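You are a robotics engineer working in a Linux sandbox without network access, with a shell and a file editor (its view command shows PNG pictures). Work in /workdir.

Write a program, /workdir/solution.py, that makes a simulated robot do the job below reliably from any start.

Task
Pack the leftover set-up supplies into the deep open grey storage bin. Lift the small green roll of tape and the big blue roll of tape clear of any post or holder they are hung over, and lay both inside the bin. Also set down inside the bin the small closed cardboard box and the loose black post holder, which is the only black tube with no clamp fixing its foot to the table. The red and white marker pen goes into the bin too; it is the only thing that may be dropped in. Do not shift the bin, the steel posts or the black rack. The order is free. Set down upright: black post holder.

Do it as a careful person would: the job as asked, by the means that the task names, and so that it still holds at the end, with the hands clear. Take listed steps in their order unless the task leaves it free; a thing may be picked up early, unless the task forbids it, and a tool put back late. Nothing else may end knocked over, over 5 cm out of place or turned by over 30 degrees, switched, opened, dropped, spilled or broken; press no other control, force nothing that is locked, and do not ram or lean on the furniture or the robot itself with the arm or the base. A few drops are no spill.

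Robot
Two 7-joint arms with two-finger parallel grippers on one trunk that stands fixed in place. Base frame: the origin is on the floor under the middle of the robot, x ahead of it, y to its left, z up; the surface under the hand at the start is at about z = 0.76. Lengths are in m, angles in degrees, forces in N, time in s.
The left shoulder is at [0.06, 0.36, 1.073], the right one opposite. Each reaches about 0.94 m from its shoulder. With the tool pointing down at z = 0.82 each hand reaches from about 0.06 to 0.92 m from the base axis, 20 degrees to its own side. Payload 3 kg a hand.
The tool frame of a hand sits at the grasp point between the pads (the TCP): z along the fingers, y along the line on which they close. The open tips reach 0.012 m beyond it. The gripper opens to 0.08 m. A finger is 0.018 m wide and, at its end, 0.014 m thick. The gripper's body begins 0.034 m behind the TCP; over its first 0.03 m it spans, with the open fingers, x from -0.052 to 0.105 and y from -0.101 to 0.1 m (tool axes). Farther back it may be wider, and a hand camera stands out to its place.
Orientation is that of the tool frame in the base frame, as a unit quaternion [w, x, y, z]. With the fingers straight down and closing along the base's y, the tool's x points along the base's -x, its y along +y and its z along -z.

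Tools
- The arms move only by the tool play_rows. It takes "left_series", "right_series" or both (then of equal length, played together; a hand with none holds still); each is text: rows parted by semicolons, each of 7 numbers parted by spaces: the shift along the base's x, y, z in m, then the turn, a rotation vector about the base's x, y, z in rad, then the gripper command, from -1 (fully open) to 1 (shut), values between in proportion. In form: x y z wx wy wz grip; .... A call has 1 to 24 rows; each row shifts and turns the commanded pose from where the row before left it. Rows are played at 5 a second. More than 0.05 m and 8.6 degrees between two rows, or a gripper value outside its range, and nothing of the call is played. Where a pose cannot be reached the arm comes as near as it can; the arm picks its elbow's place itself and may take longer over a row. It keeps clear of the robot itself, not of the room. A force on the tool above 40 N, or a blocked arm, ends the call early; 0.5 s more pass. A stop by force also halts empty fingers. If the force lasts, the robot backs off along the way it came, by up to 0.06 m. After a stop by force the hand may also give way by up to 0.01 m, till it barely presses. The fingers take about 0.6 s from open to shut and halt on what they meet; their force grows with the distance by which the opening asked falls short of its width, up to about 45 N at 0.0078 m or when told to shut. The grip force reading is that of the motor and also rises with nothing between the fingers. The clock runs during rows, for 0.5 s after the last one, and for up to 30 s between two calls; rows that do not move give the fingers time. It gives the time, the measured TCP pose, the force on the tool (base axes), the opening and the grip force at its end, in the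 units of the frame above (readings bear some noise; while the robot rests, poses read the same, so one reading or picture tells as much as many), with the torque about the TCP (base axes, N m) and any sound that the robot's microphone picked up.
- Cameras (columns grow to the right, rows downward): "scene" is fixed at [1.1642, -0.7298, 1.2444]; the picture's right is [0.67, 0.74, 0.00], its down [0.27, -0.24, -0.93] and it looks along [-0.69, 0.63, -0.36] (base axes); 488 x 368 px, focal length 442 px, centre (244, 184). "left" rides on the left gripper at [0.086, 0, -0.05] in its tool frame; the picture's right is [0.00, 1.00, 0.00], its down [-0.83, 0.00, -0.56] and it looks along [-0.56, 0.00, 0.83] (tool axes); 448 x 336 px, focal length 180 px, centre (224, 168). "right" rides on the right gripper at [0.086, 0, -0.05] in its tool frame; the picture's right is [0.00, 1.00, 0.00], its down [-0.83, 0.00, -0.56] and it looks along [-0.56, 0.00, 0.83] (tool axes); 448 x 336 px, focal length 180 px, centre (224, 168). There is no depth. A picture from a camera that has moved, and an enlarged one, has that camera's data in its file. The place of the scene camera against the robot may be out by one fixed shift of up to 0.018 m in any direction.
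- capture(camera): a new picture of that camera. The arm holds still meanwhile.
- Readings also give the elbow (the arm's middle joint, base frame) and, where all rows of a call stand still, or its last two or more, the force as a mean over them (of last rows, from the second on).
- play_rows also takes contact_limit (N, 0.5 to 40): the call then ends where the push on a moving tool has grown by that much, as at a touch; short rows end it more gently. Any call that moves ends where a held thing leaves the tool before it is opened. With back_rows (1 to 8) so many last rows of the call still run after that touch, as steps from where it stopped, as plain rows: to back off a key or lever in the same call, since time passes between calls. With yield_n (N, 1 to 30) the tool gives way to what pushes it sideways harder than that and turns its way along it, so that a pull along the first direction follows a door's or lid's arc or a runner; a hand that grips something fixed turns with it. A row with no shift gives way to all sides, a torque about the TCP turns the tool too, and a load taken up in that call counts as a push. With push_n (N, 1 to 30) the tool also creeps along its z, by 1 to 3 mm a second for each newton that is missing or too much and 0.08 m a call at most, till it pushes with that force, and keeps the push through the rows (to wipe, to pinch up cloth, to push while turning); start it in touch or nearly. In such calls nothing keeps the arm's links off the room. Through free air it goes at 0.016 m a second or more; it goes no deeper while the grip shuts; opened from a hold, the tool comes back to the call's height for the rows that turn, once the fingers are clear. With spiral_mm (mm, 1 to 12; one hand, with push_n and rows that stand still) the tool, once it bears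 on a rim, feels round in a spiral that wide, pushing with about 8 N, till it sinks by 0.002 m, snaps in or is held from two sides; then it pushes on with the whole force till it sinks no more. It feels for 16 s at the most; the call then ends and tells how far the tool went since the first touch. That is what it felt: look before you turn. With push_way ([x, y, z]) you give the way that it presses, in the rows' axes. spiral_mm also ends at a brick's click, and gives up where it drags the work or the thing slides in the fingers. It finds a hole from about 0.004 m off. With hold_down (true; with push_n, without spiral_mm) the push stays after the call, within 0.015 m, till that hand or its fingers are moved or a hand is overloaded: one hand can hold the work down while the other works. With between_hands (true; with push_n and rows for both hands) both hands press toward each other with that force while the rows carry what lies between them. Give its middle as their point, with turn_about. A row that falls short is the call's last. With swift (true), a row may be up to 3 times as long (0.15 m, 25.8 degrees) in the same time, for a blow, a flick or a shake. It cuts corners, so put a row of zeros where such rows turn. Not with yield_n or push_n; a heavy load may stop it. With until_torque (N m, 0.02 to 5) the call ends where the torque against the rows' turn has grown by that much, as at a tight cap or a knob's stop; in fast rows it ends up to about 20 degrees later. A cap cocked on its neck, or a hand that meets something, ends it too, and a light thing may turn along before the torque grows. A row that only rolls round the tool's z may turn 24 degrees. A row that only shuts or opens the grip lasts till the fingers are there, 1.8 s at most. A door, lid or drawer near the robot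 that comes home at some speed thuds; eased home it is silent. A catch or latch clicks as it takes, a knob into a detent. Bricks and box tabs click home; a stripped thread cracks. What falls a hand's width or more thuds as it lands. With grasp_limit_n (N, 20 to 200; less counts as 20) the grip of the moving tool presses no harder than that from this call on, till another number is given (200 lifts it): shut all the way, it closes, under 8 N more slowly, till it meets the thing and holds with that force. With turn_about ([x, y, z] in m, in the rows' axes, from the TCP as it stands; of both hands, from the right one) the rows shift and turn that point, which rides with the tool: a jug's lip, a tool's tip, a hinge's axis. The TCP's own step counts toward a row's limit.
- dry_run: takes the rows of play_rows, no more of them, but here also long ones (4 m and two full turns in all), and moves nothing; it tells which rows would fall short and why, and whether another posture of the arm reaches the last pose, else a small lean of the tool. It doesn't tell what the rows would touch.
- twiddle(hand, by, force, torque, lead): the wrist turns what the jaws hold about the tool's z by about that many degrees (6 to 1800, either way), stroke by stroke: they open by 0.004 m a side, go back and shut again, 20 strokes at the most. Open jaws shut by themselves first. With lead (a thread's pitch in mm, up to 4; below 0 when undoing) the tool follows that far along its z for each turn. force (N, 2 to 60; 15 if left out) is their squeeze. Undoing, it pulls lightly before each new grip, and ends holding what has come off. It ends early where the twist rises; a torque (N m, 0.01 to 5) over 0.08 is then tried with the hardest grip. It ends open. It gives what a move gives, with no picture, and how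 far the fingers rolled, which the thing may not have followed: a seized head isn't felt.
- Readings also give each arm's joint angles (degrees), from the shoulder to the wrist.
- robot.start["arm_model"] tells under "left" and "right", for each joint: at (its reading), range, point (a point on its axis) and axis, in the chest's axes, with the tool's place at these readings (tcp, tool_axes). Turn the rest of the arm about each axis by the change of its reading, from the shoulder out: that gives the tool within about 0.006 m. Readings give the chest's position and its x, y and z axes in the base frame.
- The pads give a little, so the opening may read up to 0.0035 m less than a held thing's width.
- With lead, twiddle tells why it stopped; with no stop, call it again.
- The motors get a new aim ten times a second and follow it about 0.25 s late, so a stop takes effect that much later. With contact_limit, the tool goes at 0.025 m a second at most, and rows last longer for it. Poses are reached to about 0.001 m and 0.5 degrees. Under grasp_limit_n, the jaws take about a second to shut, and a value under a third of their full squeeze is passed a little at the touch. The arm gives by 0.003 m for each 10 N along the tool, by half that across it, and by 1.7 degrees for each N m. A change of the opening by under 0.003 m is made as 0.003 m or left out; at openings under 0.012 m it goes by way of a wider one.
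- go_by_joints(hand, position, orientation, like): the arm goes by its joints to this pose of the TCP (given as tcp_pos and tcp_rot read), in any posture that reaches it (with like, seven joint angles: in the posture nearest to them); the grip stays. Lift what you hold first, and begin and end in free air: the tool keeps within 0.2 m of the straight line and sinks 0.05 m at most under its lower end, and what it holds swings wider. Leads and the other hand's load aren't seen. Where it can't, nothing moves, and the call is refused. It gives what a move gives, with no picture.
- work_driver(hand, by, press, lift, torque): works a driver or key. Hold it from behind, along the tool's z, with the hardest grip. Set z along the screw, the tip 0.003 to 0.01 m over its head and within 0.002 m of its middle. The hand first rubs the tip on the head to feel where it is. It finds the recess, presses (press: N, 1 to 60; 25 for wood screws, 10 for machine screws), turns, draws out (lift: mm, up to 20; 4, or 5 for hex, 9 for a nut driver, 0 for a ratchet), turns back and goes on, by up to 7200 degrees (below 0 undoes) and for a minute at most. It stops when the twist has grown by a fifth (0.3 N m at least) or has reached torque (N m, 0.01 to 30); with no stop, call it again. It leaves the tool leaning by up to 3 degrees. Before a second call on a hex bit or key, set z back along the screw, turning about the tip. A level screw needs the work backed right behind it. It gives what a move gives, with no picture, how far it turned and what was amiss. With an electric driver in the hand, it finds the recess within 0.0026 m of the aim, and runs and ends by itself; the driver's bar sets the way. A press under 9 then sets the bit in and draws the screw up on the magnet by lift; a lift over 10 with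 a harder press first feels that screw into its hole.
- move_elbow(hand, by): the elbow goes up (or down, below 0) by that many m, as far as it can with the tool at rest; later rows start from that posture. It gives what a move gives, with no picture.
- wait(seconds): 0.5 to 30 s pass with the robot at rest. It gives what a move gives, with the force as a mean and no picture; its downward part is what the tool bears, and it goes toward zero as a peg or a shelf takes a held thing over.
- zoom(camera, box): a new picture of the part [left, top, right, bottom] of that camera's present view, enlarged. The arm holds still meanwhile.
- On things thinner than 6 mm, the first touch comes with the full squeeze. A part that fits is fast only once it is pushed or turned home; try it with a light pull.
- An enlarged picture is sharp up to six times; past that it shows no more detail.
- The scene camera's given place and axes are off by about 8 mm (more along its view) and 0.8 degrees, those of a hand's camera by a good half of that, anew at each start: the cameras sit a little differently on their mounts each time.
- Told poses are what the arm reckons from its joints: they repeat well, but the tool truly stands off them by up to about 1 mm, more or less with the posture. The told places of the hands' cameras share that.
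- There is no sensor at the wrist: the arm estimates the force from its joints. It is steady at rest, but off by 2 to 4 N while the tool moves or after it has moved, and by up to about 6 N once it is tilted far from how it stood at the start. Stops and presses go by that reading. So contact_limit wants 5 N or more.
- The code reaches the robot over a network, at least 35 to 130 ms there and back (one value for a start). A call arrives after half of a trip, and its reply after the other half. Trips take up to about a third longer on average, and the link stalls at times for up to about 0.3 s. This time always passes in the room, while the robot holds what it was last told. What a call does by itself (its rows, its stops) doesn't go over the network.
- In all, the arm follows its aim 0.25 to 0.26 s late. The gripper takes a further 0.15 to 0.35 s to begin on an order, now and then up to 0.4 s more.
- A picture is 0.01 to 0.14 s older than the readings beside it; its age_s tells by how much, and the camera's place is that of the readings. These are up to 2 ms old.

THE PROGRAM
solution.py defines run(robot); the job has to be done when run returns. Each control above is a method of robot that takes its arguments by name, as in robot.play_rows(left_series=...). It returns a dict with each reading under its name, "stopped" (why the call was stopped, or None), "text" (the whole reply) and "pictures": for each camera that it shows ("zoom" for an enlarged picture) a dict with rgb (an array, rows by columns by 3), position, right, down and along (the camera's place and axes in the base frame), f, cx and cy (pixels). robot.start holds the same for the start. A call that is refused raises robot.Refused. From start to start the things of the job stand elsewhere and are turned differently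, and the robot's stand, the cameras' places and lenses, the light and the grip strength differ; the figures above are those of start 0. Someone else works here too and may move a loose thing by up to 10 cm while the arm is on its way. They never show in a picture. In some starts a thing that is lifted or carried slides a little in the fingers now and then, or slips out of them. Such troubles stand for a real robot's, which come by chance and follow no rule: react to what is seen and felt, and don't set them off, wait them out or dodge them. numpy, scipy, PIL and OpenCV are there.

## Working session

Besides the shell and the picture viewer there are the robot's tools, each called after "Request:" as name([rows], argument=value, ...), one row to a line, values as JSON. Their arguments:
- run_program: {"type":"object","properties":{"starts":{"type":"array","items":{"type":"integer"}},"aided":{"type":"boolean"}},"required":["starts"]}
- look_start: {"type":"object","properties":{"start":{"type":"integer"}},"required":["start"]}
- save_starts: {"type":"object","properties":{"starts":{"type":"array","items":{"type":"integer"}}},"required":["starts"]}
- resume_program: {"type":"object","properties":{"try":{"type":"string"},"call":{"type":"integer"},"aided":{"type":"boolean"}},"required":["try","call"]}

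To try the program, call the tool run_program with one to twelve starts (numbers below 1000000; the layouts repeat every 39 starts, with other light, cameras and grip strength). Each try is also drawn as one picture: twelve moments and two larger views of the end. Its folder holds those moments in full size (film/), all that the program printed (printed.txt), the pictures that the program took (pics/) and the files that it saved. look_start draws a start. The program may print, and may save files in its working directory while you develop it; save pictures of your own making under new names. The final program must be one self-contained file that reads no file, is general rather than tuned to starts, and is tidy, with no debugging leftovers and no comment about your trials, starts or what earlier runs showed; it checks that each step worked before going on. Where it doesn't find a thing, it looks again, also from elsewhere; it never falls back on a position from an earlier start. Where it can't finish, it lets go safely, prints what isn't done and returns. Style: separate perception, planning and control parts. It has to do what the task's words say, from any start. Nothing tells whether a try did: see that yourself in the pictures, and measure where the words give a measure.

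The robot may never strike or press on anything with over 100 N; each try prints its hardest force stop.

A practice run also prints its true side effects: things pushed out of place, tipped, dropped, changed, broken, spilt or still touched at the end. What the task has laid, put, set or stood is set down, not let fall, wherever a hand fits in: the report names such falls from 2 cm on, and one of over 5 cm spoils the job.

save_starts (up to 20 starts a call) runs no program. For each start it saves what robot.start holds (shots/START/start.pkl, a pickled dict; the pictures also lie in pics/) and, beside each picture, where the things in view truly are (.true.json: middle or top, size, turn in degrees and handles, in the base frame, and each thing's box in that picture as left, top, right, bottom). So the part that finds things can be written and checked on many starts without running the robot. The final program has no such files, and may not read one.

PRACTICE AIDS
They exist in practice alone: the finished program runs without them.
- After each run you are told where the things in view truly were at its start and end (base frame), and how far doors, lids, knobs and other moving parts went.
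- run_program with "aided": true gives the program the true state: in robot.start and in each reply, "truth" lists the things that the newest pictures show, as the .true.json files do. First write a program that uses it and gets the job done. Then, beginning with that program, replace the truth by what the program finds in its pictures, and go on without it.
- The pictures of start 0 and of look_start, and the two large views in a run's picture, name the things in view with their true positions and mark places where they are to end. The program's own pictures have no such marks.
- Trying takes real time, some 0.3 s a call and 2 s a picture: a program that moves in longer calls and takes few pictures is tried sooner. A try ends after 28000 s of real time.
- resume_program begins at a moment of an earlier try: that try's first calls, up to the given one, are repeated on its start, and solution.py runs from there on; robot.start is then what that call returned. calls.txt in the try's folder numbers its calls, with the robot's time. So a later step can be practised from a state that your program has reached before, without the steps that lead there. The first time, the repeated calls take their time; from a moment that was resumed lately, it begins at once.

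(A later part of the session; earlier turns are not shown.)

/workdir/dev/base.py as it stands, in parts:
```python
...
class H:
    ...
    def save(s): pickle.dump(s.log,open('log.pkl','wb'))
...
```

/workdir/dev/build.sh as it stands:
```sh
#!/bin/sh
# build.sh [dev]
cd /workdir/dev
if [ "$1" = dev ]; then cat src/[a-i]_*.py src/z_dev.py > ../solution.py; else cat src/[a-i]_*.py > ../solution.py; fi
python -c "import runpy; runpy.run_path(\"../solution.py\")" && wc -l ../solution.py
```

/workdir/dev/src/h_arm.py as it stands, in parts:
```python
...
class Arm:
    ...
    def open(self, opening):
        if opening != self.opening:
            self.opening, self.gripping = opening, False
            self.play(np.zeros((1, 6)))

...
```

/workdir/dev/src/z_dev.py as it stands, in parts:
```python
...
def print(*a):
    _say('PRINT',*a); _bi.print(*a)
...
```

```bash
cd /workdir/dev; ./build.sh; cp ../solution.py final_v7.py; cp -r src src_v7; python -m pyflakes ../solution.py 2>&1 | head; awk 'length>120' ../solution.py; grep -n "#" ../solution.py | grep -v "====" ; grep -n "open(\|truth\|pickle\|print(" ../solution.py; sed -n 1,30p ../solution.py
```

```text
1899 ../solution.py
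python3.13: No module named pyflakes
24:# Geometry
127:# Models of the things
343:# Perception: pictures, the table and what stands on it
565:# Perception: finding a thing and fitting its model to the pictures' edges
683:                    colour = "solid"  # so close, it lies in the hand's shadow
777:# Perception: what is known about the room
930:# Planning: how an arm stands
1075:# Planning: room on the table, grips and places
1518:# Control: one arm and what it holds
1656:# Control: the job
1664:NARROWEST = {GREEN: 0.044}  # should the roll slip, the fingers must not close on the post that it hangs over
1609:    def open(self, opening):
1651:        self.arm.open(opening or min(self.arm.gap + RELEASE, OPEN))
1674:        print(f"{subject}: {reason}")
1692:        print("Not done: " + ", ".join(left_over) if left_over else "Everything is in the bin.")
1729:        arm.open(OPEN)
1801:        arm.open(pick.opening)
1804:        arm.open(pick.opening)
1813:        arm.open(DRAG_GAP)
1822:        arm.open(pick.opening)
1826:            arm.open(pick.opening)
"""Packs two rolls of tape, a post holder, a box and a marker pen into a storage bin.

Parts: geometry and models, perception, planning, control.
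Poses are 4x4 matrices in the base frame, with heights counted from the table top.
Lengths are in metres and angles in degrees.
"""
from contextlib import contextmanager
from dataclasses import dataclass, field
from functools import cache, cached_property, partial

import cv2
import numpy as np
from scipy import ndimage
from scipy.optimize import least_squares
from scipy.spatial.transform import Rotation

TABLE = np.array([0.0, 0.0, 0.76])
UP = np.array([0.0, 0.0, 1.0])
SIDE = {"left": 1, "right": -1}
STEEP = 30


# ======================================================================================
# Geometry
# ======================================================================================

def frame(position=(0, 0, 0), rotation=np.eye(3)):
    """Pose, or stack of poses, from positions and rotation matrices."""
    position = np.asarray(position, float)
    pose = np.zeros(np.broadcast_shapes(position.shape[:-1], rotation.shape[:-2]) + (4, 4))
```

Request:
run_program(starts=[3003,3006,3009,3012,3015,3018,3021,3024,3027,3030,3033,3036], aided=false)

```text
start 3003: the program ran to its end; ended at 689 s after 400 calls; force stops 0; side effects: none; picture: runs/051_start3003/film.png
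truly, at the start (base frame, m): masking tape middle [0.57, 0.033, 0.772], turned -90.0 degrees; parts bin top [0.524, -0.217, 0.764], turned 83.0 degrees; short screw box middle [0.673, -0.514, 0.785], turned -178.0 degrees; insulating tape middle [0.71, 0.235, 0.784], turned -90.0 degrees; tall post holder middle [0.565, 0.05, 0.795], turned -90.0 degrees; marker pen middle [0.618, 0.269, 0.769], turned 62.0 degrees; parts bin middle [0.524, -0.217, 0.822], turned 83.0 degrees; upper mirror knob middle [0.717, 0.018, 0.862], turned to 0.0 degrees (shut 0.0, open 120.0); beam shutter middle [0.76, -0.442, 0.865], slid to 0.0 (shut 0.0, open 0.025); long optical post middle [0.71, 0.229, 0.803], turned -90.0 degrees; lower mirror knob middle [0.741, 0.042, 0.828], turned to 0.0 degrees (shut 0.0, open 120.0); filter wheel middle [0.784, -0.368, 0.845], turned to 0.0 degrees (shut 0.0, open 270.0); short optical post middle [0.71, 0.19, 0.791], turned -90.0 degrees; waveplate lever middle [0.764, -0.179, 0.854], turned to -0.0 degrees (shut 0.0, open 46.0); post rack middle [0.71, 0.17, 0.773], turned -90.0 degrees
truly, at the end (base frame, m): masking tape middle [0.482, -0.201, 0.776], turned 158.0 degrees; parts bin top [0.524, -0.217, 0.764], turned 83.0 degrees; short screw box middle [0.575, -0.247, 0.789], turned -97.0 degrees; insulating tape middle [0.487, -0.198, 0.773], turned 81.0 degrees; tall post holder middle [0.593, -0.18, 0.799], turned 90.0 degrees; marker pen middle [0.478, -0.225, 0.798], turned -19.0 degrees; parts bin middle [0.524, -0.217, 0.822], turned 83.0 degrees
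truly, parts that move: upper mirror knob turns from 0 (shut) to 120 (open) degrees: 0 at the start, 0 to 0 on the way, 0 at the end; beam shutter slides from 0 (shut) to 25 (open) mm: 0 at the start, 0 to 0 on the way, 0 at the end; lower mirror knob turns from 0 (shut) to 120 (open) degrees: 0 at the start, 0 to 0 on the way, 0 at the end; filter wheel turns from 0 (shut) to 270 (open) degrees: 0 at the start, 0 to 0 on the way, 0 at the end; waveplate lever turns from 0 (shut) to 46 (open) degrees: -0 at the start, -0 to -0 on the way, -0 at the end
blue tape: stopped in row 8 (right hand): the held thing left the tool; the commanded pose is now the measured one
box: stopped in row 3 (right hand): the held thing left the tool; the commanded pose is now the measured one
box: stopped in row 16 (right hand): the held thing left the tool; the commanded pose is now the measured one
marker pen: stopped in row 16 (left hand): the held thing left the tool; the commanded pose is now the measured one
marker pen: stopped in row 6 (left hand): the held thing left the tool; the commanded pose is now the measured one
Everything is in the bin.

start 3006: the program ran to its end; ended at 607 s after 354 calls; force stops 0; side effects: none; picture: runs/051_start3006/film.png
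truly, at the start (base frame, m): masking tape middle [0.57, 0.033, 0.772], turned -90.0 degrees; parts bin top [0.505, -0.253, 0.764], turned 75.0 degrees; short screw box middle [0.487, -0.404, 0.785], turned -174.0 degrees; insulating tape middle [0.71, 0.235, 0.784], turned -90.0 degrees; tall post holder middle [0.565, 0.05, 0.795], turned -90.0 degrees; marker pen middle [0.616, 0.402, 0.769], turned -88.0 degrees; parts bin middle [0.505, -0.253, 0.822], turned 75.0 degrees; upper mirror knob middle [0.717, 0.018, 0.862], turned to 0.0 degrees (shut 0.0, open 120.0); beam shutter middle [0.76, -0.442, 0.865], slid to 0.0 (shut 0.0, open 0.025); filter wheel middle [0.784, -0.368, 0.845], turned to 0.0 degrees (shut 0.0, open 270.0); waveplate lever middle [0.764, -0.178, 0.854], turned to -0.0 degrees (shut 0.0, open 46.0); lower mirror knob middle [0.741, 0.042, 0.828], turned to 0.0 degrees (shut 0.0, open 120.0); long optical post middle [0.71, 0.229, 0.803], turned -90.0 degrees; hex key middle [0.685, -0.29, 0.762], turned -90.0 degrees; short optical post middle [0.71, 0.19, 0.791], turned -90.0 degrees; post rack middle [0.71, 0.17, 0.773], turned -90.0 degrees
truly, at the end (base frame, m): masking tape middle [0.47, -0.255, 0.776], turned -37.0 degrees; parts bin top [0.505, -0.253, 0.764], turned 75.0 degrees; short screw box middle [0.557, -0.291, 0.789], turned -107.0 degrees; insulating tape middle [0.467, -0.25, 0.773], turned 73.0 degrees; tall post holder middle [0.574, -0.227, 0.799], turned 89.0 degrees; marker pen middle [0.471, -0.233, 0.799], turned 2.0 degrees; parts bin middle [0.505, -0.253, 0.822], turned 75.0 degrees
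truly, parts that move: upper mirror knob turns from 0 (shut) to 120 (open) degrees: 0 at the start, 0 to 0 on the way, 0 at the end; beam shutter slides from 0 (shut) to 25 (open) mm: 0 at the start, 0 to 0 on the way, 0 at the end; filter wheel turns from 0 (shut) to 270 (open) degrees: 0 at the start, 0 to 0 on the way, 0 at the end; waveplate lever turns from 0 (shut) to 46 (open) degrees: -0 at the start, -0 to -0 on the way, -0 at the end; lower mirror knob turns from 0 (shut) to 120 (open) degrees: 0 at the start, 0 to 0 on the way, 0 at the end
green tape: it cannot be set down there as it is held
marker pen: stopped (left hand): the held thing left the tool; the commanded pose is now the measured one
Everything is in the bin.

start 3009: the program ran to its end; ended at 499 s after 287 calls; force stops 0; side effects: none; picture: runs/051_start3009/film.png
truly, at the start (base frame, m): masking tape middle [0.62, 0.133, 0.772], turned -90.0 degrees; parts bin top [0.565, -0.082, 0.764], turned -88.0 degrees; short screw box middle [0.523, -0.415, 0.785], turned -129.0 degrees; insulating tape middle [0.76, 0.335, 0.784], turned -90.0 degrees; tall post holder middle [0.615, 0.15, 0.795], turned -90.0 degrees; marker pen middle [0.661, 0.266, 0.769], turned 47.0 degrees; parts bin middle [0.565, -0.082, 0.822], turned -88.0 degrees; upper mirror knob middle [0.767, 0.118, 0.862], turned to 0.0 degrees (shut 0.0, open 120.0); long optical post middle [0.76, 0.329, 0.803], turned -90.0 degrees; short optical post middle [0.76, 0.29, 0.791], turned -90.0 degrees; lower mirror knob middle [0.791, 0.142, 0.828], turned to 0.0 degrees (shut 0.0, open 120.0); post rack middle [0.76, 0.27, 0.773], turned -90.0 degrees; beam shutter middle [0.81, -0.342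, 0.865], slid to 0.0 (shut 0.0, open 0.025); hex key middle [0.735, -0.19, 0.762], turned -90.0 degrees
truly, at the end (base frame, m): masking tape middle [0.598, -0.075, 0.776], turned -79.0 degrees; parts bin top [0.565, -0.082, 0.764], turned -88.0 degrees; short screw box middle [0.506, -0.105, 0.789], turned -87.0 degrees; insulating tape middle [0.599, -0.074, 0.773], turned 75.0 degrees; tall post holder middle [0.5, -0.039, 0.799], turned -75.0 degrees; marker pen middle [0.609, -0.079, 0.798], turned -165.0 degrees; parts bin middle [0.565, -0.082, 0.822], turned -88.0 degrees
truly, parts that move: upper mirror knob turns from 0 (shut) to 120 (open) degrees: 0 at the start, 0 to 0 on the way, 0 at the end; lower mirror knob turns from 0 (shut) to 120 (open) degrees: 0 at the start, 0 to 0 on the way, 0 at the end; beam shutter slides from 0 (shut) to 25 (open) mm: 0 at the start, 0 to 0 on the way, 0 at the end; waveplate lever turns from 0 (shut) to 46 (open) degrees: -0 at the start, -0 to -0 on the way, -0 at the end; filter wheel turns from 0 (shut) to 270 (open) degrees: 0 at the start, 0 to 0 on the way, 0 at the end; pump laser shutter slides from 0 (shut) to 40 (open) mm: 40 at the start, 40 to 40 on the way, 40 at the end
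Everything is in the bin.

start 3012: the program ran to its end; ended at 535 s after 318 calls; force stops 0; side effects: none; picture: runs/051_start3012/film.png
truly, at the start (base frame, m): masking tape middle [0.62, 0.133, 0.772], turned -90.0 degrees; parts bin top [0.521, -0.064, 0.764], turned -7.0 degrees; short screw box middle [0.638, -0.42, 0.785], turned -88.0 degrees; insulating tape middle [0.76, 0.335, 0.784], turned -90.0 degrees; tall post holder middle [0.615, 0.15, 0.795], turned -90.0 degrees; marker pen middle [0.542, 0.381, 0.769], turned -148.0 degrees; parts bin middle [0.521, -0.064, 0.822], turned -7.0 degrees; beam shutter middle [0.81, -0.342, 0.865], slid to 0.0 (shut 0.0, open 0.025); filter wheel middle [0.834, -0.268, 0.845], turned to 0.0 degrees (shut 0.0, open 270.0); waveplate lever middle [0.814, -0.079, 0.854], turned to -0.0 degrees (shut 0.0, open 46.0); hex key middle [0.735, -0.19, 0.762], turned -90.0 degrees; upper mirror knob middle [0.767, 0.118, 0.862], turned to 0.0 degrees (shut 0.0, open 120.0); long optical post middle [0.76, 0.329, 0.803], turned -90.0 degrees
truly, at the end (base frame, m): masking tape middle [0.52, -0.02, 0.789], turned 58.0 degrees; parts bin top [0.521, -0.064, 0.764], turned -7.0 degrees; short screw box middle [0.534, -0.131, 0.789], turned -9.0 degrees; insulating tape middle [0.508, -0.03, 0.773], turned -136.0 degrees; tall post holder middle [0.467, -0.119, 0.799], turned 5.0 degrees; marker pen middle [0.582, -0.03, 0.774], turned -97.0 degrees; parts bin middle [0.521, -0.064, 0.822], turned -7.0 degrees
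truly, parts that move: beam shutter slides from 0 (shut) to 25 (open) mm: 0 at the start, 0 to 0 on the way, 0 at the end; filter wheel turns from 0 (shut) to 270 (open) degrees: 0 at the start, 0 to 0 on the way, 0 at the end; waveplate lever turns from 0 (shut) to 46 (open) degrees: -0 at the start, -0 to -0 on the way, -0 at the end; upper mirror knob turns from 0 (shut) to 120 (open) degrees: 0 at the start, 0 to 0 on the way, 0 at the end; lower mirror knob turns from 0 (shut) to 120 (open) degrees: 0 at the start, 0 to 0 on the way, 0 at the end
blue tape: it is not to be seen where it was
Everything is in the bin.

start 3015: the program ran to its end; ended at 605 s after 343 calls; force stops 0; side effects: none; picture: runs/051_start3015/film.png
truly, at the start (base frame, m): masking tape middle [0.67, 0.133, 0.772], turned -90.0 degrees; parts bin top [0.646, -0.128, 0.764], turned -173.0 degrees; short screw box middle [0.75, -0.445, 0.785], turned 133.0 degrees; insulating tape middle [0.81, 0.335, 0.784], turned -90.0 degrees; tall post holder middle [0.665, 0.15, 0.795], turned -90.0 degrees; marker pen middle [0.64, 0.457, 0.769], turned 69.0 degrees; parts bin middle [0.646, -0.128, 0.822], turned -173.0 degrees; upper mirror knob middle [0.817, 0.118, 0.862], turned to 0.0 degrees (shut 0.0, open 120.0); long optical post middle [0.81, 0.329, 0.803], turned -90.0 degrees; lower mirror knob middle [0.841, 0.142, 0.828], turned to 0.0 degrees (shut 0.0, open 120.0); short optical post middle [0.81, 0.29, 0.791], turned -90.0 degrees; post rack middle [0.81, 0.27, 0.773], turned -90.0 degrees
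truly, at the end (base frame, m): masking tape middle [0.655, -0.162, 0.776], turned -119.0 degrees; parts bin top [0.646, -0.128, 0.764], turned -173.0 degrees; short screw box middle [0.619, -0.072, 0.789], turned -176.0 degrees; insulating tape middle [0.655, -0.162, 0.773], turned 5.0 degrees; tall post holder middle [0.683, -0.06, 0.799], turned -161.0 degrees; marker pen middle [0.651, -0.172, 0.798], turned -81.0 degrees; parts bin middle [0.646, -0.128, 0.822], turned -173.0 degrees
truly, parts that move: upper mirror knob turns from 0 (shut) to 120 (open) degrees: 0 at the start, 0 to 0 on the way, 0 at the end; lower mirror knob turns from 0 (shut) to 120 (open) degrees: 0 at the start, 0 to 0 on the way, 0 at the end; waveplate lever turns from 0 (shut) to 46 (open) degrees: -0 at the start, -0 to -0 on the way, -0 at the end; filter wheel turns from 0 (shut) to 270 (open) degrees: 0 at the start, 0 to 0 on the way, 0 at the end; beam shutter slides from 0 (shut) to 25 (open) mm: 0 at the start, 0 to 0 on the way, 0 at the end; curing box drawer slides from 0 (shut) to 135 (open) mm: 0 at the start, 0 to 0 on the way, 0 at the end; pump laser shutter slides from 0 (shut) to 40 (open) mm: 40 at the start, 40 to 40 on the way, 40 at the end
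box: stopped in row 11 (right hand): the held thing left the tool; the commanded pose is now the measured one
box: stopped in row 3 (right hand): the held thing left the tool; the commanded pose is now the measured one
Everything is in the bin.

start 3018: the program ran to its end; ended at 511 s after 302 calls; force stops 0; side effects: none; picture: runs/051_start3018/film.png
truly, at the start (base frame, m): masking tape middle [0.57, 0.033, 0.772], turned -90.0 degrees; parts bin top [0.471, -0.167, 0.764], turned 175.0 degrees; short screw box middle [0.478, -0.546, 0.785], turned -79.0 degrees; insulating tape middle [0.71, 0.235, 0.784], turned -90.0 degrees; tall post holder middle [0.565, 0.05, 0.795], turned -90.0 degrees; marker pen middle [0.477, 0.384, 0.769], turned 70.0 degrees; parts bin middle [0.471, -0.167, 0.822], turned 175.0 degrees; upper mirror knob middle [0.717, 0.018, 0.862], turned to 0.0 degrees (shut 0.0, open 120.0); long optical post middle [0.71, 0.229, 0.803], turned -90.0 degrees; waveplate lever middle [0.764, -0.179, 0.854], turned to -0.0 degrees (shut 0.0, open 46.0); lower mirror knob middle [0.741, 0.042, 0.828], turned to 0.0 degrees (shut 0.0, open 120.0); short optical post middle [0.71, 0.19, 0.791], turned -90.0 degrees; beam shutter middle [0.76, -0.442, 0.865], slid to 0.0 (shut 0.0, open 0.025)
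truly, at the end (base frame, m): masking tape middle [0.465, -0.199, 0.776], turned -98.0 degrees; parts bin top [0.471, -0.167, 0.764], turned 176.0 degrees; short screw box middle [0.458, -0.103, 0.789], turned -5.0 degrees; insulating tape middle [0.461, -0.201, 0.773], turned -145.0 degrees; tall post holder middle [0.521, -0.109, 0.799], turned -173.0 degrees; marker pen middle [0.468, -0.203, 0.799], turned 90.0 degrees; parts bin middle [0.471, -0.167, 0.822], turned 176.0 degrees
truly, parts that move: upper mirror knob turns from 0 (shut) to 120 (open) degrees: 0 at the start, 0 to 0 on the way, 0 at the end; waveplate lever turns from 0 (shut) to 46 (open) degrees: -0 at the start, -0 to -0 on the way, -0 at the end; lower mirror knob turns from 0 (shut) to 120 (open) degrees: 0 at the start, 0 to 0 on the way, 0 at the end; beam shutter slides from 0 (shut) to 25 (open) mm: 0 at the start, 0 to 0 on the way, 0 at the end; filter wheel turns from 0 (shut) to 270 (open) degrees: 0 at the start, 0 to 0 on the way, 0 at the end; pump laser shutter slides from 0 (shut) to 40 (open) mm: 40 at the start, 40 to 40 on the way, 40 at the end
marker pen: it is not to be seen where it was
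Everything is in the bin.

start 3021: the program ran to its end; ended at 447 s after 267 calls; force stops 0; side effects: none; picture: runs/051_start3021/film.png
truly, at the start (base frame, m): masking tape middle [0.67, 0.083, 0.772], turned -90.0 degrees; parts bin top [0.594, -0.137, 0.764], turned 106.0 degrees; short screw box middle [0.526, -0.462, 0.785], turned 98.0 degrees; insulating tape middle [0.81, 0.285, 0.784], turned -90.0 degrees; tall post holder middle [0.665, 0.1, 0.795], turned -90.0 degrees; marker pen middle [0.517, 0.339, 0.769], turned 81.0 degrees; parts bin middle [0.594, -0.137, 0.822], turned 106.0 degrees; upper mirror knob middle [0.817, 0.068, 0.862], turned to 0.0 degrees (shut 0.0, open 120.0); lower mirror knob middle [0.841, 0.092, 0.828], turned to 0.0 degrees (shut 0.0, open 120.0); long optical post middle [0.81, 0.279, 0.803], turned -90.0 degrees; short optical post middle [0.81, 0.24, 0.791], turned -90.0 degrees; post rack middle [0.81, 0.22, 0.773], turned -90.0 degrees
truly, at the end (base frame, m): masking tape middle [0.555, -0.146, 0.776], turned -156.0 degrees; parts bin top [0.594, -0.137, 0.764], turned 106.0 degrees; short screw box middle [0.65, -0.142, 0.789], turned -80.0 degrees; insulating tape middle [0.552, -0.147, 0.773], turned 158.0 degrees; tall post holder middle [0.643, -0.078, 0.799], turned 113.0 degrees; marker pen middle [0.55, -0.145, 0.798], turned 8.0 degrees; parts bin middle [0.594, -0.137, 0.822], turned 106.0 degrees
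truly, parts that move: upper mirror knob turns from 0 (shut) to 120 (open) degrees: 0 at the start, 0 to 0 on the way, 0 at the end; lower mirror knob turns from 0 (shut) to 120 (open) degrees: 0 at the start, 0 to 0 on the way, 0 at the end; waveplate lever turns from 0 (shut) to 46 (open) degrees: -0 at the start, -0 to -0 on the way, -0 at the end; filter wheel turns from 0 (shut) to 270 (open) degrees: 0 at the start, 0 to 0 on the way, 0 at the end; beam shutter slides from 0 (shut) to 25 (open) mm: 0 at the start, 0 to 0 on the way, 0 at the end
Everything is in the bin.

start 3024: the program ran to its end; ended at 487 s after 288 calls; force stops 0; side effects: none; picture: runs/051_start3024/film.png
truly, at the start (base frame, m): masking tape middle [0.57, 0.033, 0.772], turned -90.0 degrees; parts bin top [0.492, -0.232, 0.764], turned -89.0 degrees; short screw box middle [0.519, -0.433, 0.785], turned -17.0 degrees; insulating tape middle [0.71, 0.235, 0.784], turned -90.0 degrees; tall post holder middle [0.565, 0.05, 0.795], turned -90.0 degrees; marker pen middle [0.543, 0.26, 0.769], turned -24.0 degrees; parts bin middle [0.492, -0.232, 0.822], turned -89.0 degrees; upper mirror knob middle [0.717, 0.018, 0.862], turned to 0.0 degrees (shut 0.0, open 120.0)
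truly, at the end (base frame, m): masking tape middle [0.525, -0.222, 0.776], turned 167.0 degrees; parts bin top [0.492, -0.232, 0.764], turned -89.0 degrees; short screw box middle [0.43, -0.212, 0.789], turned -83.0 degrees; insulating tape middle [0.526, -0.22, 0.773], turned 75.0 degrees; tall post holder middle [0.427, -0.278, 0.799], turned -81.0 degrees; marker pen middle [0.532, -0.232, 0.798], turned -174.0 degrees; parts bin middle [0.492, -0.232, 0.822], turned -89.0 degrees
truly, parts that move: upper mirror knob turns from 0 (shut) to 120 (open) degrees: 0 at the start, 0 to 0 on the way, 0 at the end; lower mirror knob turns from 0 (shut) to 120 (open) degrees: 0 at the start, 0 to 0 on the way, 0 at the end; waveplate lever turns from 0 (shut) to 46 (open) degrees: -0 at the start, -0 to -0 on the way, -0 at the end; filter wheel turns from 0 (shut) to 270 (open) degrees: 0 at the start, 0 to 0 on the way, 0 at the end; beam shutter slides from 0 (shut) to 25 (open) mm: 0 at the start, 0 to 0 on the way, 0 at the end; pump laser shutter slides from 0 (shut) to 40 (open) mm: 40 at the start, 40 to 40 on the way, 40 at the end
Everything is in the bin.

start 3027: the program ran to its end; ended at 494 s after 285 calls; force stops 0; side effects: none; picture: runs/051_start3027/film.png
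truly, at the start (base frame, m): masking tape middle [0.72, 0.083, 0.772], turned -90.0 degrees; parts bin top [0.656, -0.148, 0.764], turned -137.0 degrees; short screw box middle [0.811, -0.432, 0.785], turned -43.0 degrees; insulating tape middle [0.86, 0.285, 0.784], turned -90.0 degrees; tall post holder middle [0.715, 0.1, 0.795], turned -90.0 degrees; marker pen middle [0.717, 0.388, 0.769], turned -162.0 degrees; parts bin middle [0.656, -0.148, 0.822], turned -137.0 degrees; beam shutter middle [0.91, -0.392, 0.865], slid to 0.0 (shut 0.0, open 0.025); hex key middle [0.835, -0.24, 0.762], turned -90.0 degrees; filter wheel middle [0.934, -0.318, 0.845], turned to 0.0 degrees (shut 0.0, open 270.0)
truly, at the end (base frame, m): masking tape middle [0.674, -0.177, 0.776], turned -166.0 degrees; parts bin top [0.656, -0.148, 0.764], turned -137.0 degrees; short screw box middle [0.6, -0.118, 0.789], turned 42.0 degrees; insulating tape middle [0.675, -0.18, 0.773], turned -143.0 degrees; tall post holder middle [0.647, -0.071, 0.799], turned -123.0 degrees; marker pen middle [0.683, -0.174, 0.798], turned -29.0 degrees; parts bin middle [0.656, -0.148, 0.822], turned -137.0 degrees
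truly, parts that move: beam shutter slides from 0 (shut) to 25 (open) mm: 0 at the start, 0 to 0 on the way, 0 at the end; filter wheel turns from 0 (shut) to 270 (open) degrees: 0 at the start, 0 to 0 on the way, 0 at the end; upper mirror knob turns from 0 (shut) to 120 (open) degrees: 0 at the start, 0 to 0 on the way, 0 at the end; lower mirror knob turns from 0 (shut) to 120 (open) degrees: 0 at the start, 0 to 0 on the way, 0 at the end; waveplate lever turns from 0 (shut) to 46 (open) degrees: -0 at the start, -0 to -0 on the way, -0 at the end; laser emergency stop slides from 0 (shut) to 6 (open) mm: 0 at the start, 0 to 0 on the way, 0 at the end; current dial turns from 0 (shut) to 270 (open) degrees: 0 at the start, 0 to 0 on the way, 0 at the end; laser key switch turns from 0 (shut) to 90 (open) degrees: 0 at the start, 0 to 0 on the way, 0 at the end
Everything is in the bin.

start 3030: the program ran to its end; ended at 540 s after 318 calls; force stops 0; side effects: none; picture: runs/051_start3030/film.png
truly, at the start (base frame, m): masking tape middle [0.57, 0.033, 0.772], turned -90.0 degrees; parts bin top [0.503, -0.176, 0.764], turned -7.0 degrees; short screw box middle [0.441, -0.495, 0.785], turned 26.0 degrees; insulating tape middle [0.71, 0.235, 0.784], turned -90.0 degrees; tall post holder middle [0.565, 0.05, 0.795], turned -90.0 degrees; marker pen middle [0.585, 0.367, 0.769], turned -144.0 degrees; parts bin middle [0.503, -0.176, 0.822], turned -7.0 degrees; upper mirror knob middle [0.717, 0.018, 0.862], turned to 0.0 degrees (shut 0.0, open 120.0); long optical post middle [0.71, 0.229, 0.803], turned -90.0 degrees; short optical post middle [0.71, 0.19, 0.791], turned -90.0 degrees; lower mirror knob middle [0.741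, 0.042, 0.828], turned to 0.0 degrees (shut 0.0, open 120.0); post rack middle [0.71, 0.17, 0.773], turned -90.0 degrees; beam shutter middle [0.76, -0.442, 0.865], slid to 0.0 (shut 0.0, open 0.025); filter wheel middle [0.784, -0.368, 0.845], turned to 0.0 degrees (shut 0.0, open 270.0); medium optical post middle [0.8, 0.12, 0.79], turned -90.0 degrees; waveplate lever middle [0.764, -0.178, 0.854], turned to -0.0 degrees (shut 0.0, open 46.0)
truly, at the end (base frame, m): masking tape middle [0.515, -0.142, 0.776], turned 51.0 degrees; parts bin top [0.503, -0.176, 0.764], turned -7.0 degrees; short screw box middle [0.513, -0.238, 0.789], turned 167.0 degrees; insulating tape middle [0.515, -0.142, 0.773], turned 9.0 degrees; tall post holder middle [0.45, -0.229, 0.799], turned 4.0 degrees; marker pen middle [0.507, -0.134, 0.797], turned -85.0 degrees; parts bin middle [0.503, -0.176, 0.822], turned -7.0 degrees
truly, parts that move: upper mirror knob turns from 0 (shut) to 120 (open) degrees: 0 at the start, 0 to 0 on the way, 0 at the end; lower mirror knob turns from 0 (shut) to 120 (open) degrees: 0 at the start, 0 to 0 on the way, 0 at the end; beam shutter slides from 0 (shut) to 25 (open) mm: 0 at the start, 0 to 0 on the way, 0 at the end; filter wheel turns from 0 (shut) to 270 (open) degrees: 0 at the start, 0 to 0 on the way, 0 at the end; waveplate lever turns from 0 (shut) to 46 (open) degrees: -0 at the start, -0 to -0 on the way, -0 at the end; pump laser shutter slides from 0 (shut) to 40 (open) mm: 40 at the start, 40 to 40 on the way, 40 at the end
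green tape: stopped in row 12 (left hand): the held thing left the tool; the commanded pose is now the measured one
blue tape: it is not to be seen where it was
Everything is in the bin.

start 3033: the program ran to its end; ended at 616 s after 365 calls; force stops 0; side effects: none; picture: runs/051_start3033/film.png
truly, at the start (base frame, m): masking tape middle [0.62, 0.133, 0.772], turned -90.0 degrees; parts bin top [0.594, -0.163, 0.764], turned -15.0 degrees; short screw box middle [0.622, -0.411, 0.785], turned 101.0 degrees; insulating tape middle [0.76, 0.335, 0.784], turned -90.0 degrees; tall post holder middle [0.615, 0.15, 0.795], turned -90.0 degrees; marker pen middle [0.592, 0.357, 0.769], turned -113.0 degrees; parts bin middle [0.594, -0.163, 0.822], turned -15.0 degrees; beam shutter middle [0.81, -0.342, 0.865], slid to 0.0 (shut 0.0, open 0.025); filter wheel middle [0.834, -0.268, 0.845], turned to 0.0 degrees (shut 0.0, open 270.0); hex key middle [0.735, -0.19, 0.762], turned -90.0 degrees; upper mirror knob middle [0.767, 0.118, 0.862], turned to 0.0 degrees (shut 0.0, open 120.0); waveplate lever middle [0.814, -0.078, 0.854], turned to -0.0 degrees (shut 0.0, open 46.0); long optical post middle [0.76, 0.329, 0.803], turned -90.0 degrees; short optical post middle [0.76, 0.29, 0.791], turned -90.0 degrees; lower mirror knob middle [0.791, 0.142, 0.828], turned to 0.0 degrees (shut 0.0, open 120.0)
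truly, at the end (base frame, m): masking tape middle [0.615, -0.116, 0.776], turned 77.0 degrees; parts bin top [0.594, -0.163, 0.764], turned -15.0 degrees; short screw box middle [0.596, -0.227, 0.789], turned -19.0 degrees; insulating tape middle [0.614, -0.116, 0.773], turned 3.0 degrees; tall post holder middle [0.532, -0.212, 0.799], turned -2.0 degrees; marker pen middle [0.596, -0.123, 0.797], turned -115.0 degrees; parts bin middle [0.594, -0.163, 0.822], turned -15.0 degrees
truly, parts that move: beam shutter slides from 0 (shut) to 25 (open) mm: 0 at the start, 0 to 0 on the way, 0 at the end; filter wheel turns from 0 (shut) to 270 (open) degrees: 0 at the start, 0 to 0 on the way, 0 at the end; upper mirror knob turns from 0 (shut) to 120 (open) degrees: 0 at the start, 0 to 0 on the way, 0 at the end; waveplate lever turns from 0 (shut) to 46 (open) degrees: -0 at the start, -0 to -0 on the way, -0 at the end; lower mirror knob turns from 0 (shut) to 120 (open) degrees: 0 at the start, 0 to 0 on the way, 0 at the end; pump laser shutter slides from 0 (shut) to 40 (open) mm: 40 at the start, 40 to 40 on the way, 40 at the end
box: it is not to be seen where it was
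Everything is in the bin.

start 3036: the program ran to its end; ended at 485 s after 281 calls; force stops 0; side effects: none; picture: runs/051_start3036/film.png
truly, at the start (base frame, m): masking tape middle [0.57, 0.233, 0.772], turned -90.0 degrees; parts bin top [0.505, -0.025, 0.764], turned 31.0 degrees; short screw box middle [0.457, -0.328, 0.785], turned -24.0 degrees; insulating tape middle [0.71, 0.435, 0.784], turned -90.0 degrees; tall post holder middle [0.565, 0.25, 0.795], turned -90.0 degrees; marker pen middle [0.482, 0.494, 0.769], turned 169.0 degrees; parts bin middle [0.505, -0.025, 0.822], turned 31.0 degrees; beam shutter middle [0.76, -0.242, 0.865], slid to 0.0 (shut 0.0, open 0.025); filter wheel middle [0.784, -0.168, 0.845], turned to 0.0 degrees (shut 0.0, open 270.0); waveplate lever middle [0.764, 0.022, 0.854], turned to -0.0 degrees (shut 0.0, open 46.0); upper mirror knob middle [0.717, 0.218, 0.862], turned to 0.0 degrees (shut 0.0, open 120.0); hex key middle [0.685, -0.09, 0.762], turned -90.0 degrees; lower mirror knob middle [0.741, 0.242, 0.828], turned to 0.0 degrees (shut 0.0, open 120.0); beam block on its post middle [0.92, -0.16, 0.825], turned 0.0 degrees; short optical post middle [0.71, 0.39, 0.791], turned -90.0 degrees; long optical post middle [0.71, 0.429, 0.803], turned -90.0 degrees
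truly, at the end (base frame, m): masking tape middle [0.479, -0.002, 0.776], turned -78.0 degrees; parts bin top [0.505, -0.025, 0.764], turned 31.0 degrees; short screw box middle [0.553, -0.065, 0.789], turned 35.0 degrees; insulating tape middle [0.48, 0.0, 0.773], turned 177.0 degrees; tall post holder middle [0.5, -0.102, 0.799], turned 42.0 degrees; marker pen middle [0.479, 0.007, 0.798], turned 111.0 degrees; parts bin middle [0.505, -0.025, 0.822], turned 31.0 degrees
truly, parts that move: beam shutter slides from 0 (shut) to 25 (open) mm: 0 at the start, 0 to 0 on the way, 0 at the end; filter wheel turns from 0 (shut) to 270 (open) degrees: 0 at the start, 0 to 0 on the way, 0 at the end; waveplate lever turns from 0 (shut) to 46 (open) degrees: -0 at the start, -0 to -0 on the way, -0 at the end; upper mirror knob turns from 0 (shut) to 120 (open) degrees: 0 at the start, 0 to 0 on the way, 0 at the end; lower mirror knob turns from 0 (shut) to 120 (open) degrees: 0 at the start, 0 to 0 on the way, 0 at the end
Everything is in the bin.
```

```bash
cd /workdir/dev; cat > q33.py <<'E'
import numpy as np
# start: bin start (x,y,yaw), bin end, blue, box, green, holder, marker (true end places from the run's reply)
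D={3003:[(.524,-.217,83),(.524,-.217,83),(.482,-.201,.776),(.575,-.247,.789),(.487,-.198,.773),(.593,-.18,.799),(.478,-.225,.798)],
3006:[(.505,-.253,75),(.505,-.253,75),(.47,-.255,.776),(.557,-.291,.789),(.467,-.25,.773),(.574,-.227,.799),(.471,-.233,.799)],
3009:[(.565,-.082,-88),(.565,-.082,-88),(.598,-.075,.776),(.506,-.105,.789),(.599,-.074,.773),(.5,-.039,.799),(.609,-.079,.798)],
3012:[(.521,-.064,-7),(.521,-.064,-7),(.52,-.02,.789),(.534,-.131,.789),(.508,-.03,.773),(.467,-.119,.799),(.582,-.03,.774)],
3015:[(.646,-.128,-173),(.646,-.128,-173),(.655,-.162,.776),(.619,-.072,.789),(.655,-.162,.773),(.683,-.06,.799),(.651,-.172,.798)],
3018:[(.471,-.167,175),(.471,-.167,176),(.465,-.199,.776),(.458,-.103,.789),(.461,-.201,.773),(.521,-.109,.799),(.468,-.203,.799)],
3021:[(.594,-.137,106),(.594,-.137,106),(.555,-.146,.776),(.65,-.142,.789),(.552,-.147,.773),(.643,-.078,.799),(.55,-.145,.798)],
3024:[(.492,-.232,-89),(.492,-.232,-89),(.525,-.222,.776),(.43,-.212,.789),(.526,-.22,.773),(.427,-.278,.799),(.532,-.232,.798)],
3027:[(.656,-.148,-137),(.656,-.148,-137),(.674,-.177,.776),(.6,-.118,.789),(.675,-.18,.773),(.647,-.071,.799),(.683,-.174,.798)],
3030:[(.503,-.176,-7),(.503,-.176,-7),(.515,-.142,.776),(.513,-.238,.789),(.515,-.142,.773),(.45,-.229,.799),(.507,-.134,.797)],
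3033:[(.594,-.163,-15),(.594,-.163,-15),(.615,-.116,.776),(.596,-.227,.789),(.614,-.116,.773),(.532,-.212,.799),(.596,-.123,.797)],
3036:[(.505,-.025,31),(.505,-.025,31),(.479,-.002,.776),(.553,-.065,.789),(.48,0,.773),(.5,-.102,.799),(.479,.007,.798)]}
for s,(a,b,*T) in D.items():
    c,n=np.cos(np.radians(b[2])),np.sin(np.radians(b[2])); T=np.array(T); d=T[:,:2]-b[:2]; L=np.c_[d@[c,n],d@[-n,c],T[:,2]-.76]
    print(s,'inside',bool((abs(L)<(.069,.11,.125)).all()),'holder z',L[3,2].round(3),'bin moved',np.hypot(a[0]-b[0],a[1]-b[1]),b[2]-a[2],np.int32(L*1000).tolist())
E
python q33.py; python - <<'E'
import glob
from PIL import Image, ImageDraw
ds=sorted(glob.glob('/workdir/runs/051_*')); M=Image.new('RGB',(4*400,3*300))
import os
print(sorted(os.listdir(ds[0]+'/pics'))[-6:])
for k,d in enumerate(ds):
    f=sorted([p for p in glob.glob(d+'/pics/*.png')+glob.glob(d+'/pics/*.jpg')])[-2]
    i=Image.open(f).convert('RGB').resize((400,300)).point(lambda v:int(255*(v/255)**0.7)); ImageDraw.Draw(i).text((3,3),d[-4:],fill=(255,255,0)); M.paste(i,(k%4*400,k//4*300))
M.save('v/m.png')
E
```

```text
3003 inside True holder z 0.039 bin moved 0.0 0 [[10, 43, 16], [-23, -54, 29], [14, 39, 13], [45, -63, 39], [-13, 44, 38]]
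3006 inside True holder z 0.039 bin moved 0.0 0 [[-10, 33, 16], [-23, -60, 29], [-6, 37, 13], [42, -59, 39], [10, 38, 39]]
3009 inside True holder z 0.039 bin moved 0.0 0 [[-5, 33, 16], [20, -59, 29], [-6, 34, 13], [-45, -63, 39], [-1, 44, 38]]
3012 inside True holder z 0.039 bin moved 0.0 0 [[-6, 43, 29], [21, -64, 29], [-17, 32, 13], [-46, -61, 39], [56, 41, 14]]
3015 inside True holder z 0.039 bin moved 0.0 0 [[-4, 34, 16], [19, -58, 29], [-4, 34, 13], [-45, -62, 39], [0, 44, 38]]
3018 inside True holder z 0.039 bin moved 0.0 1 [[3, 32, 16], [17, -62, 29], [7, 34, 13], [-45, -61, 39], [0, 36, 39]]
3021 inside True holder z 0.039 bin moved 0.0 0 [[2, 39, 16], [-20, -52, 29], [1, 43, 13], [43, -63, 39], [4, 44, 38]]
3024 inside True holder z 0.039 bin moved 0.0 0 [[-9, 33, 16], [-21, -61, 29], [-11, 34, 13], [44, -65, 39], [0, 39, 38]]
3027 inside True holder z 0.039 bin moved 0.0 0 [[6, 33, 16], [20, -60, 29], [7, 36, 13], [-45, -62, 39], [-2, 37, 38]]
3030 inside True holder z 0.039 bin moved 0.0 0 [[7, 35, 16], [17, -60, 29], [7, 35, 13], [-46, -59, 39], [-1, 42, 37]]
3033 inside True holder z 0.039 bin moved 0.0 0 [[8, 50, 16], [18, -61, 29], [7, 50, 13], [-47, -63, 39], [-8, 39, 37]]
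3036 inside True holder z 0.039 bin moved 0.0 0 [[-10, 33, 16], [20, -59, 29], [-8, 34, 13], [-43, -63, 39], [-5, 40, 38]]
['435_left.json', '435_left.png', '438_left.json', '438_left.png', '441_left.json', '441_left.png']
```

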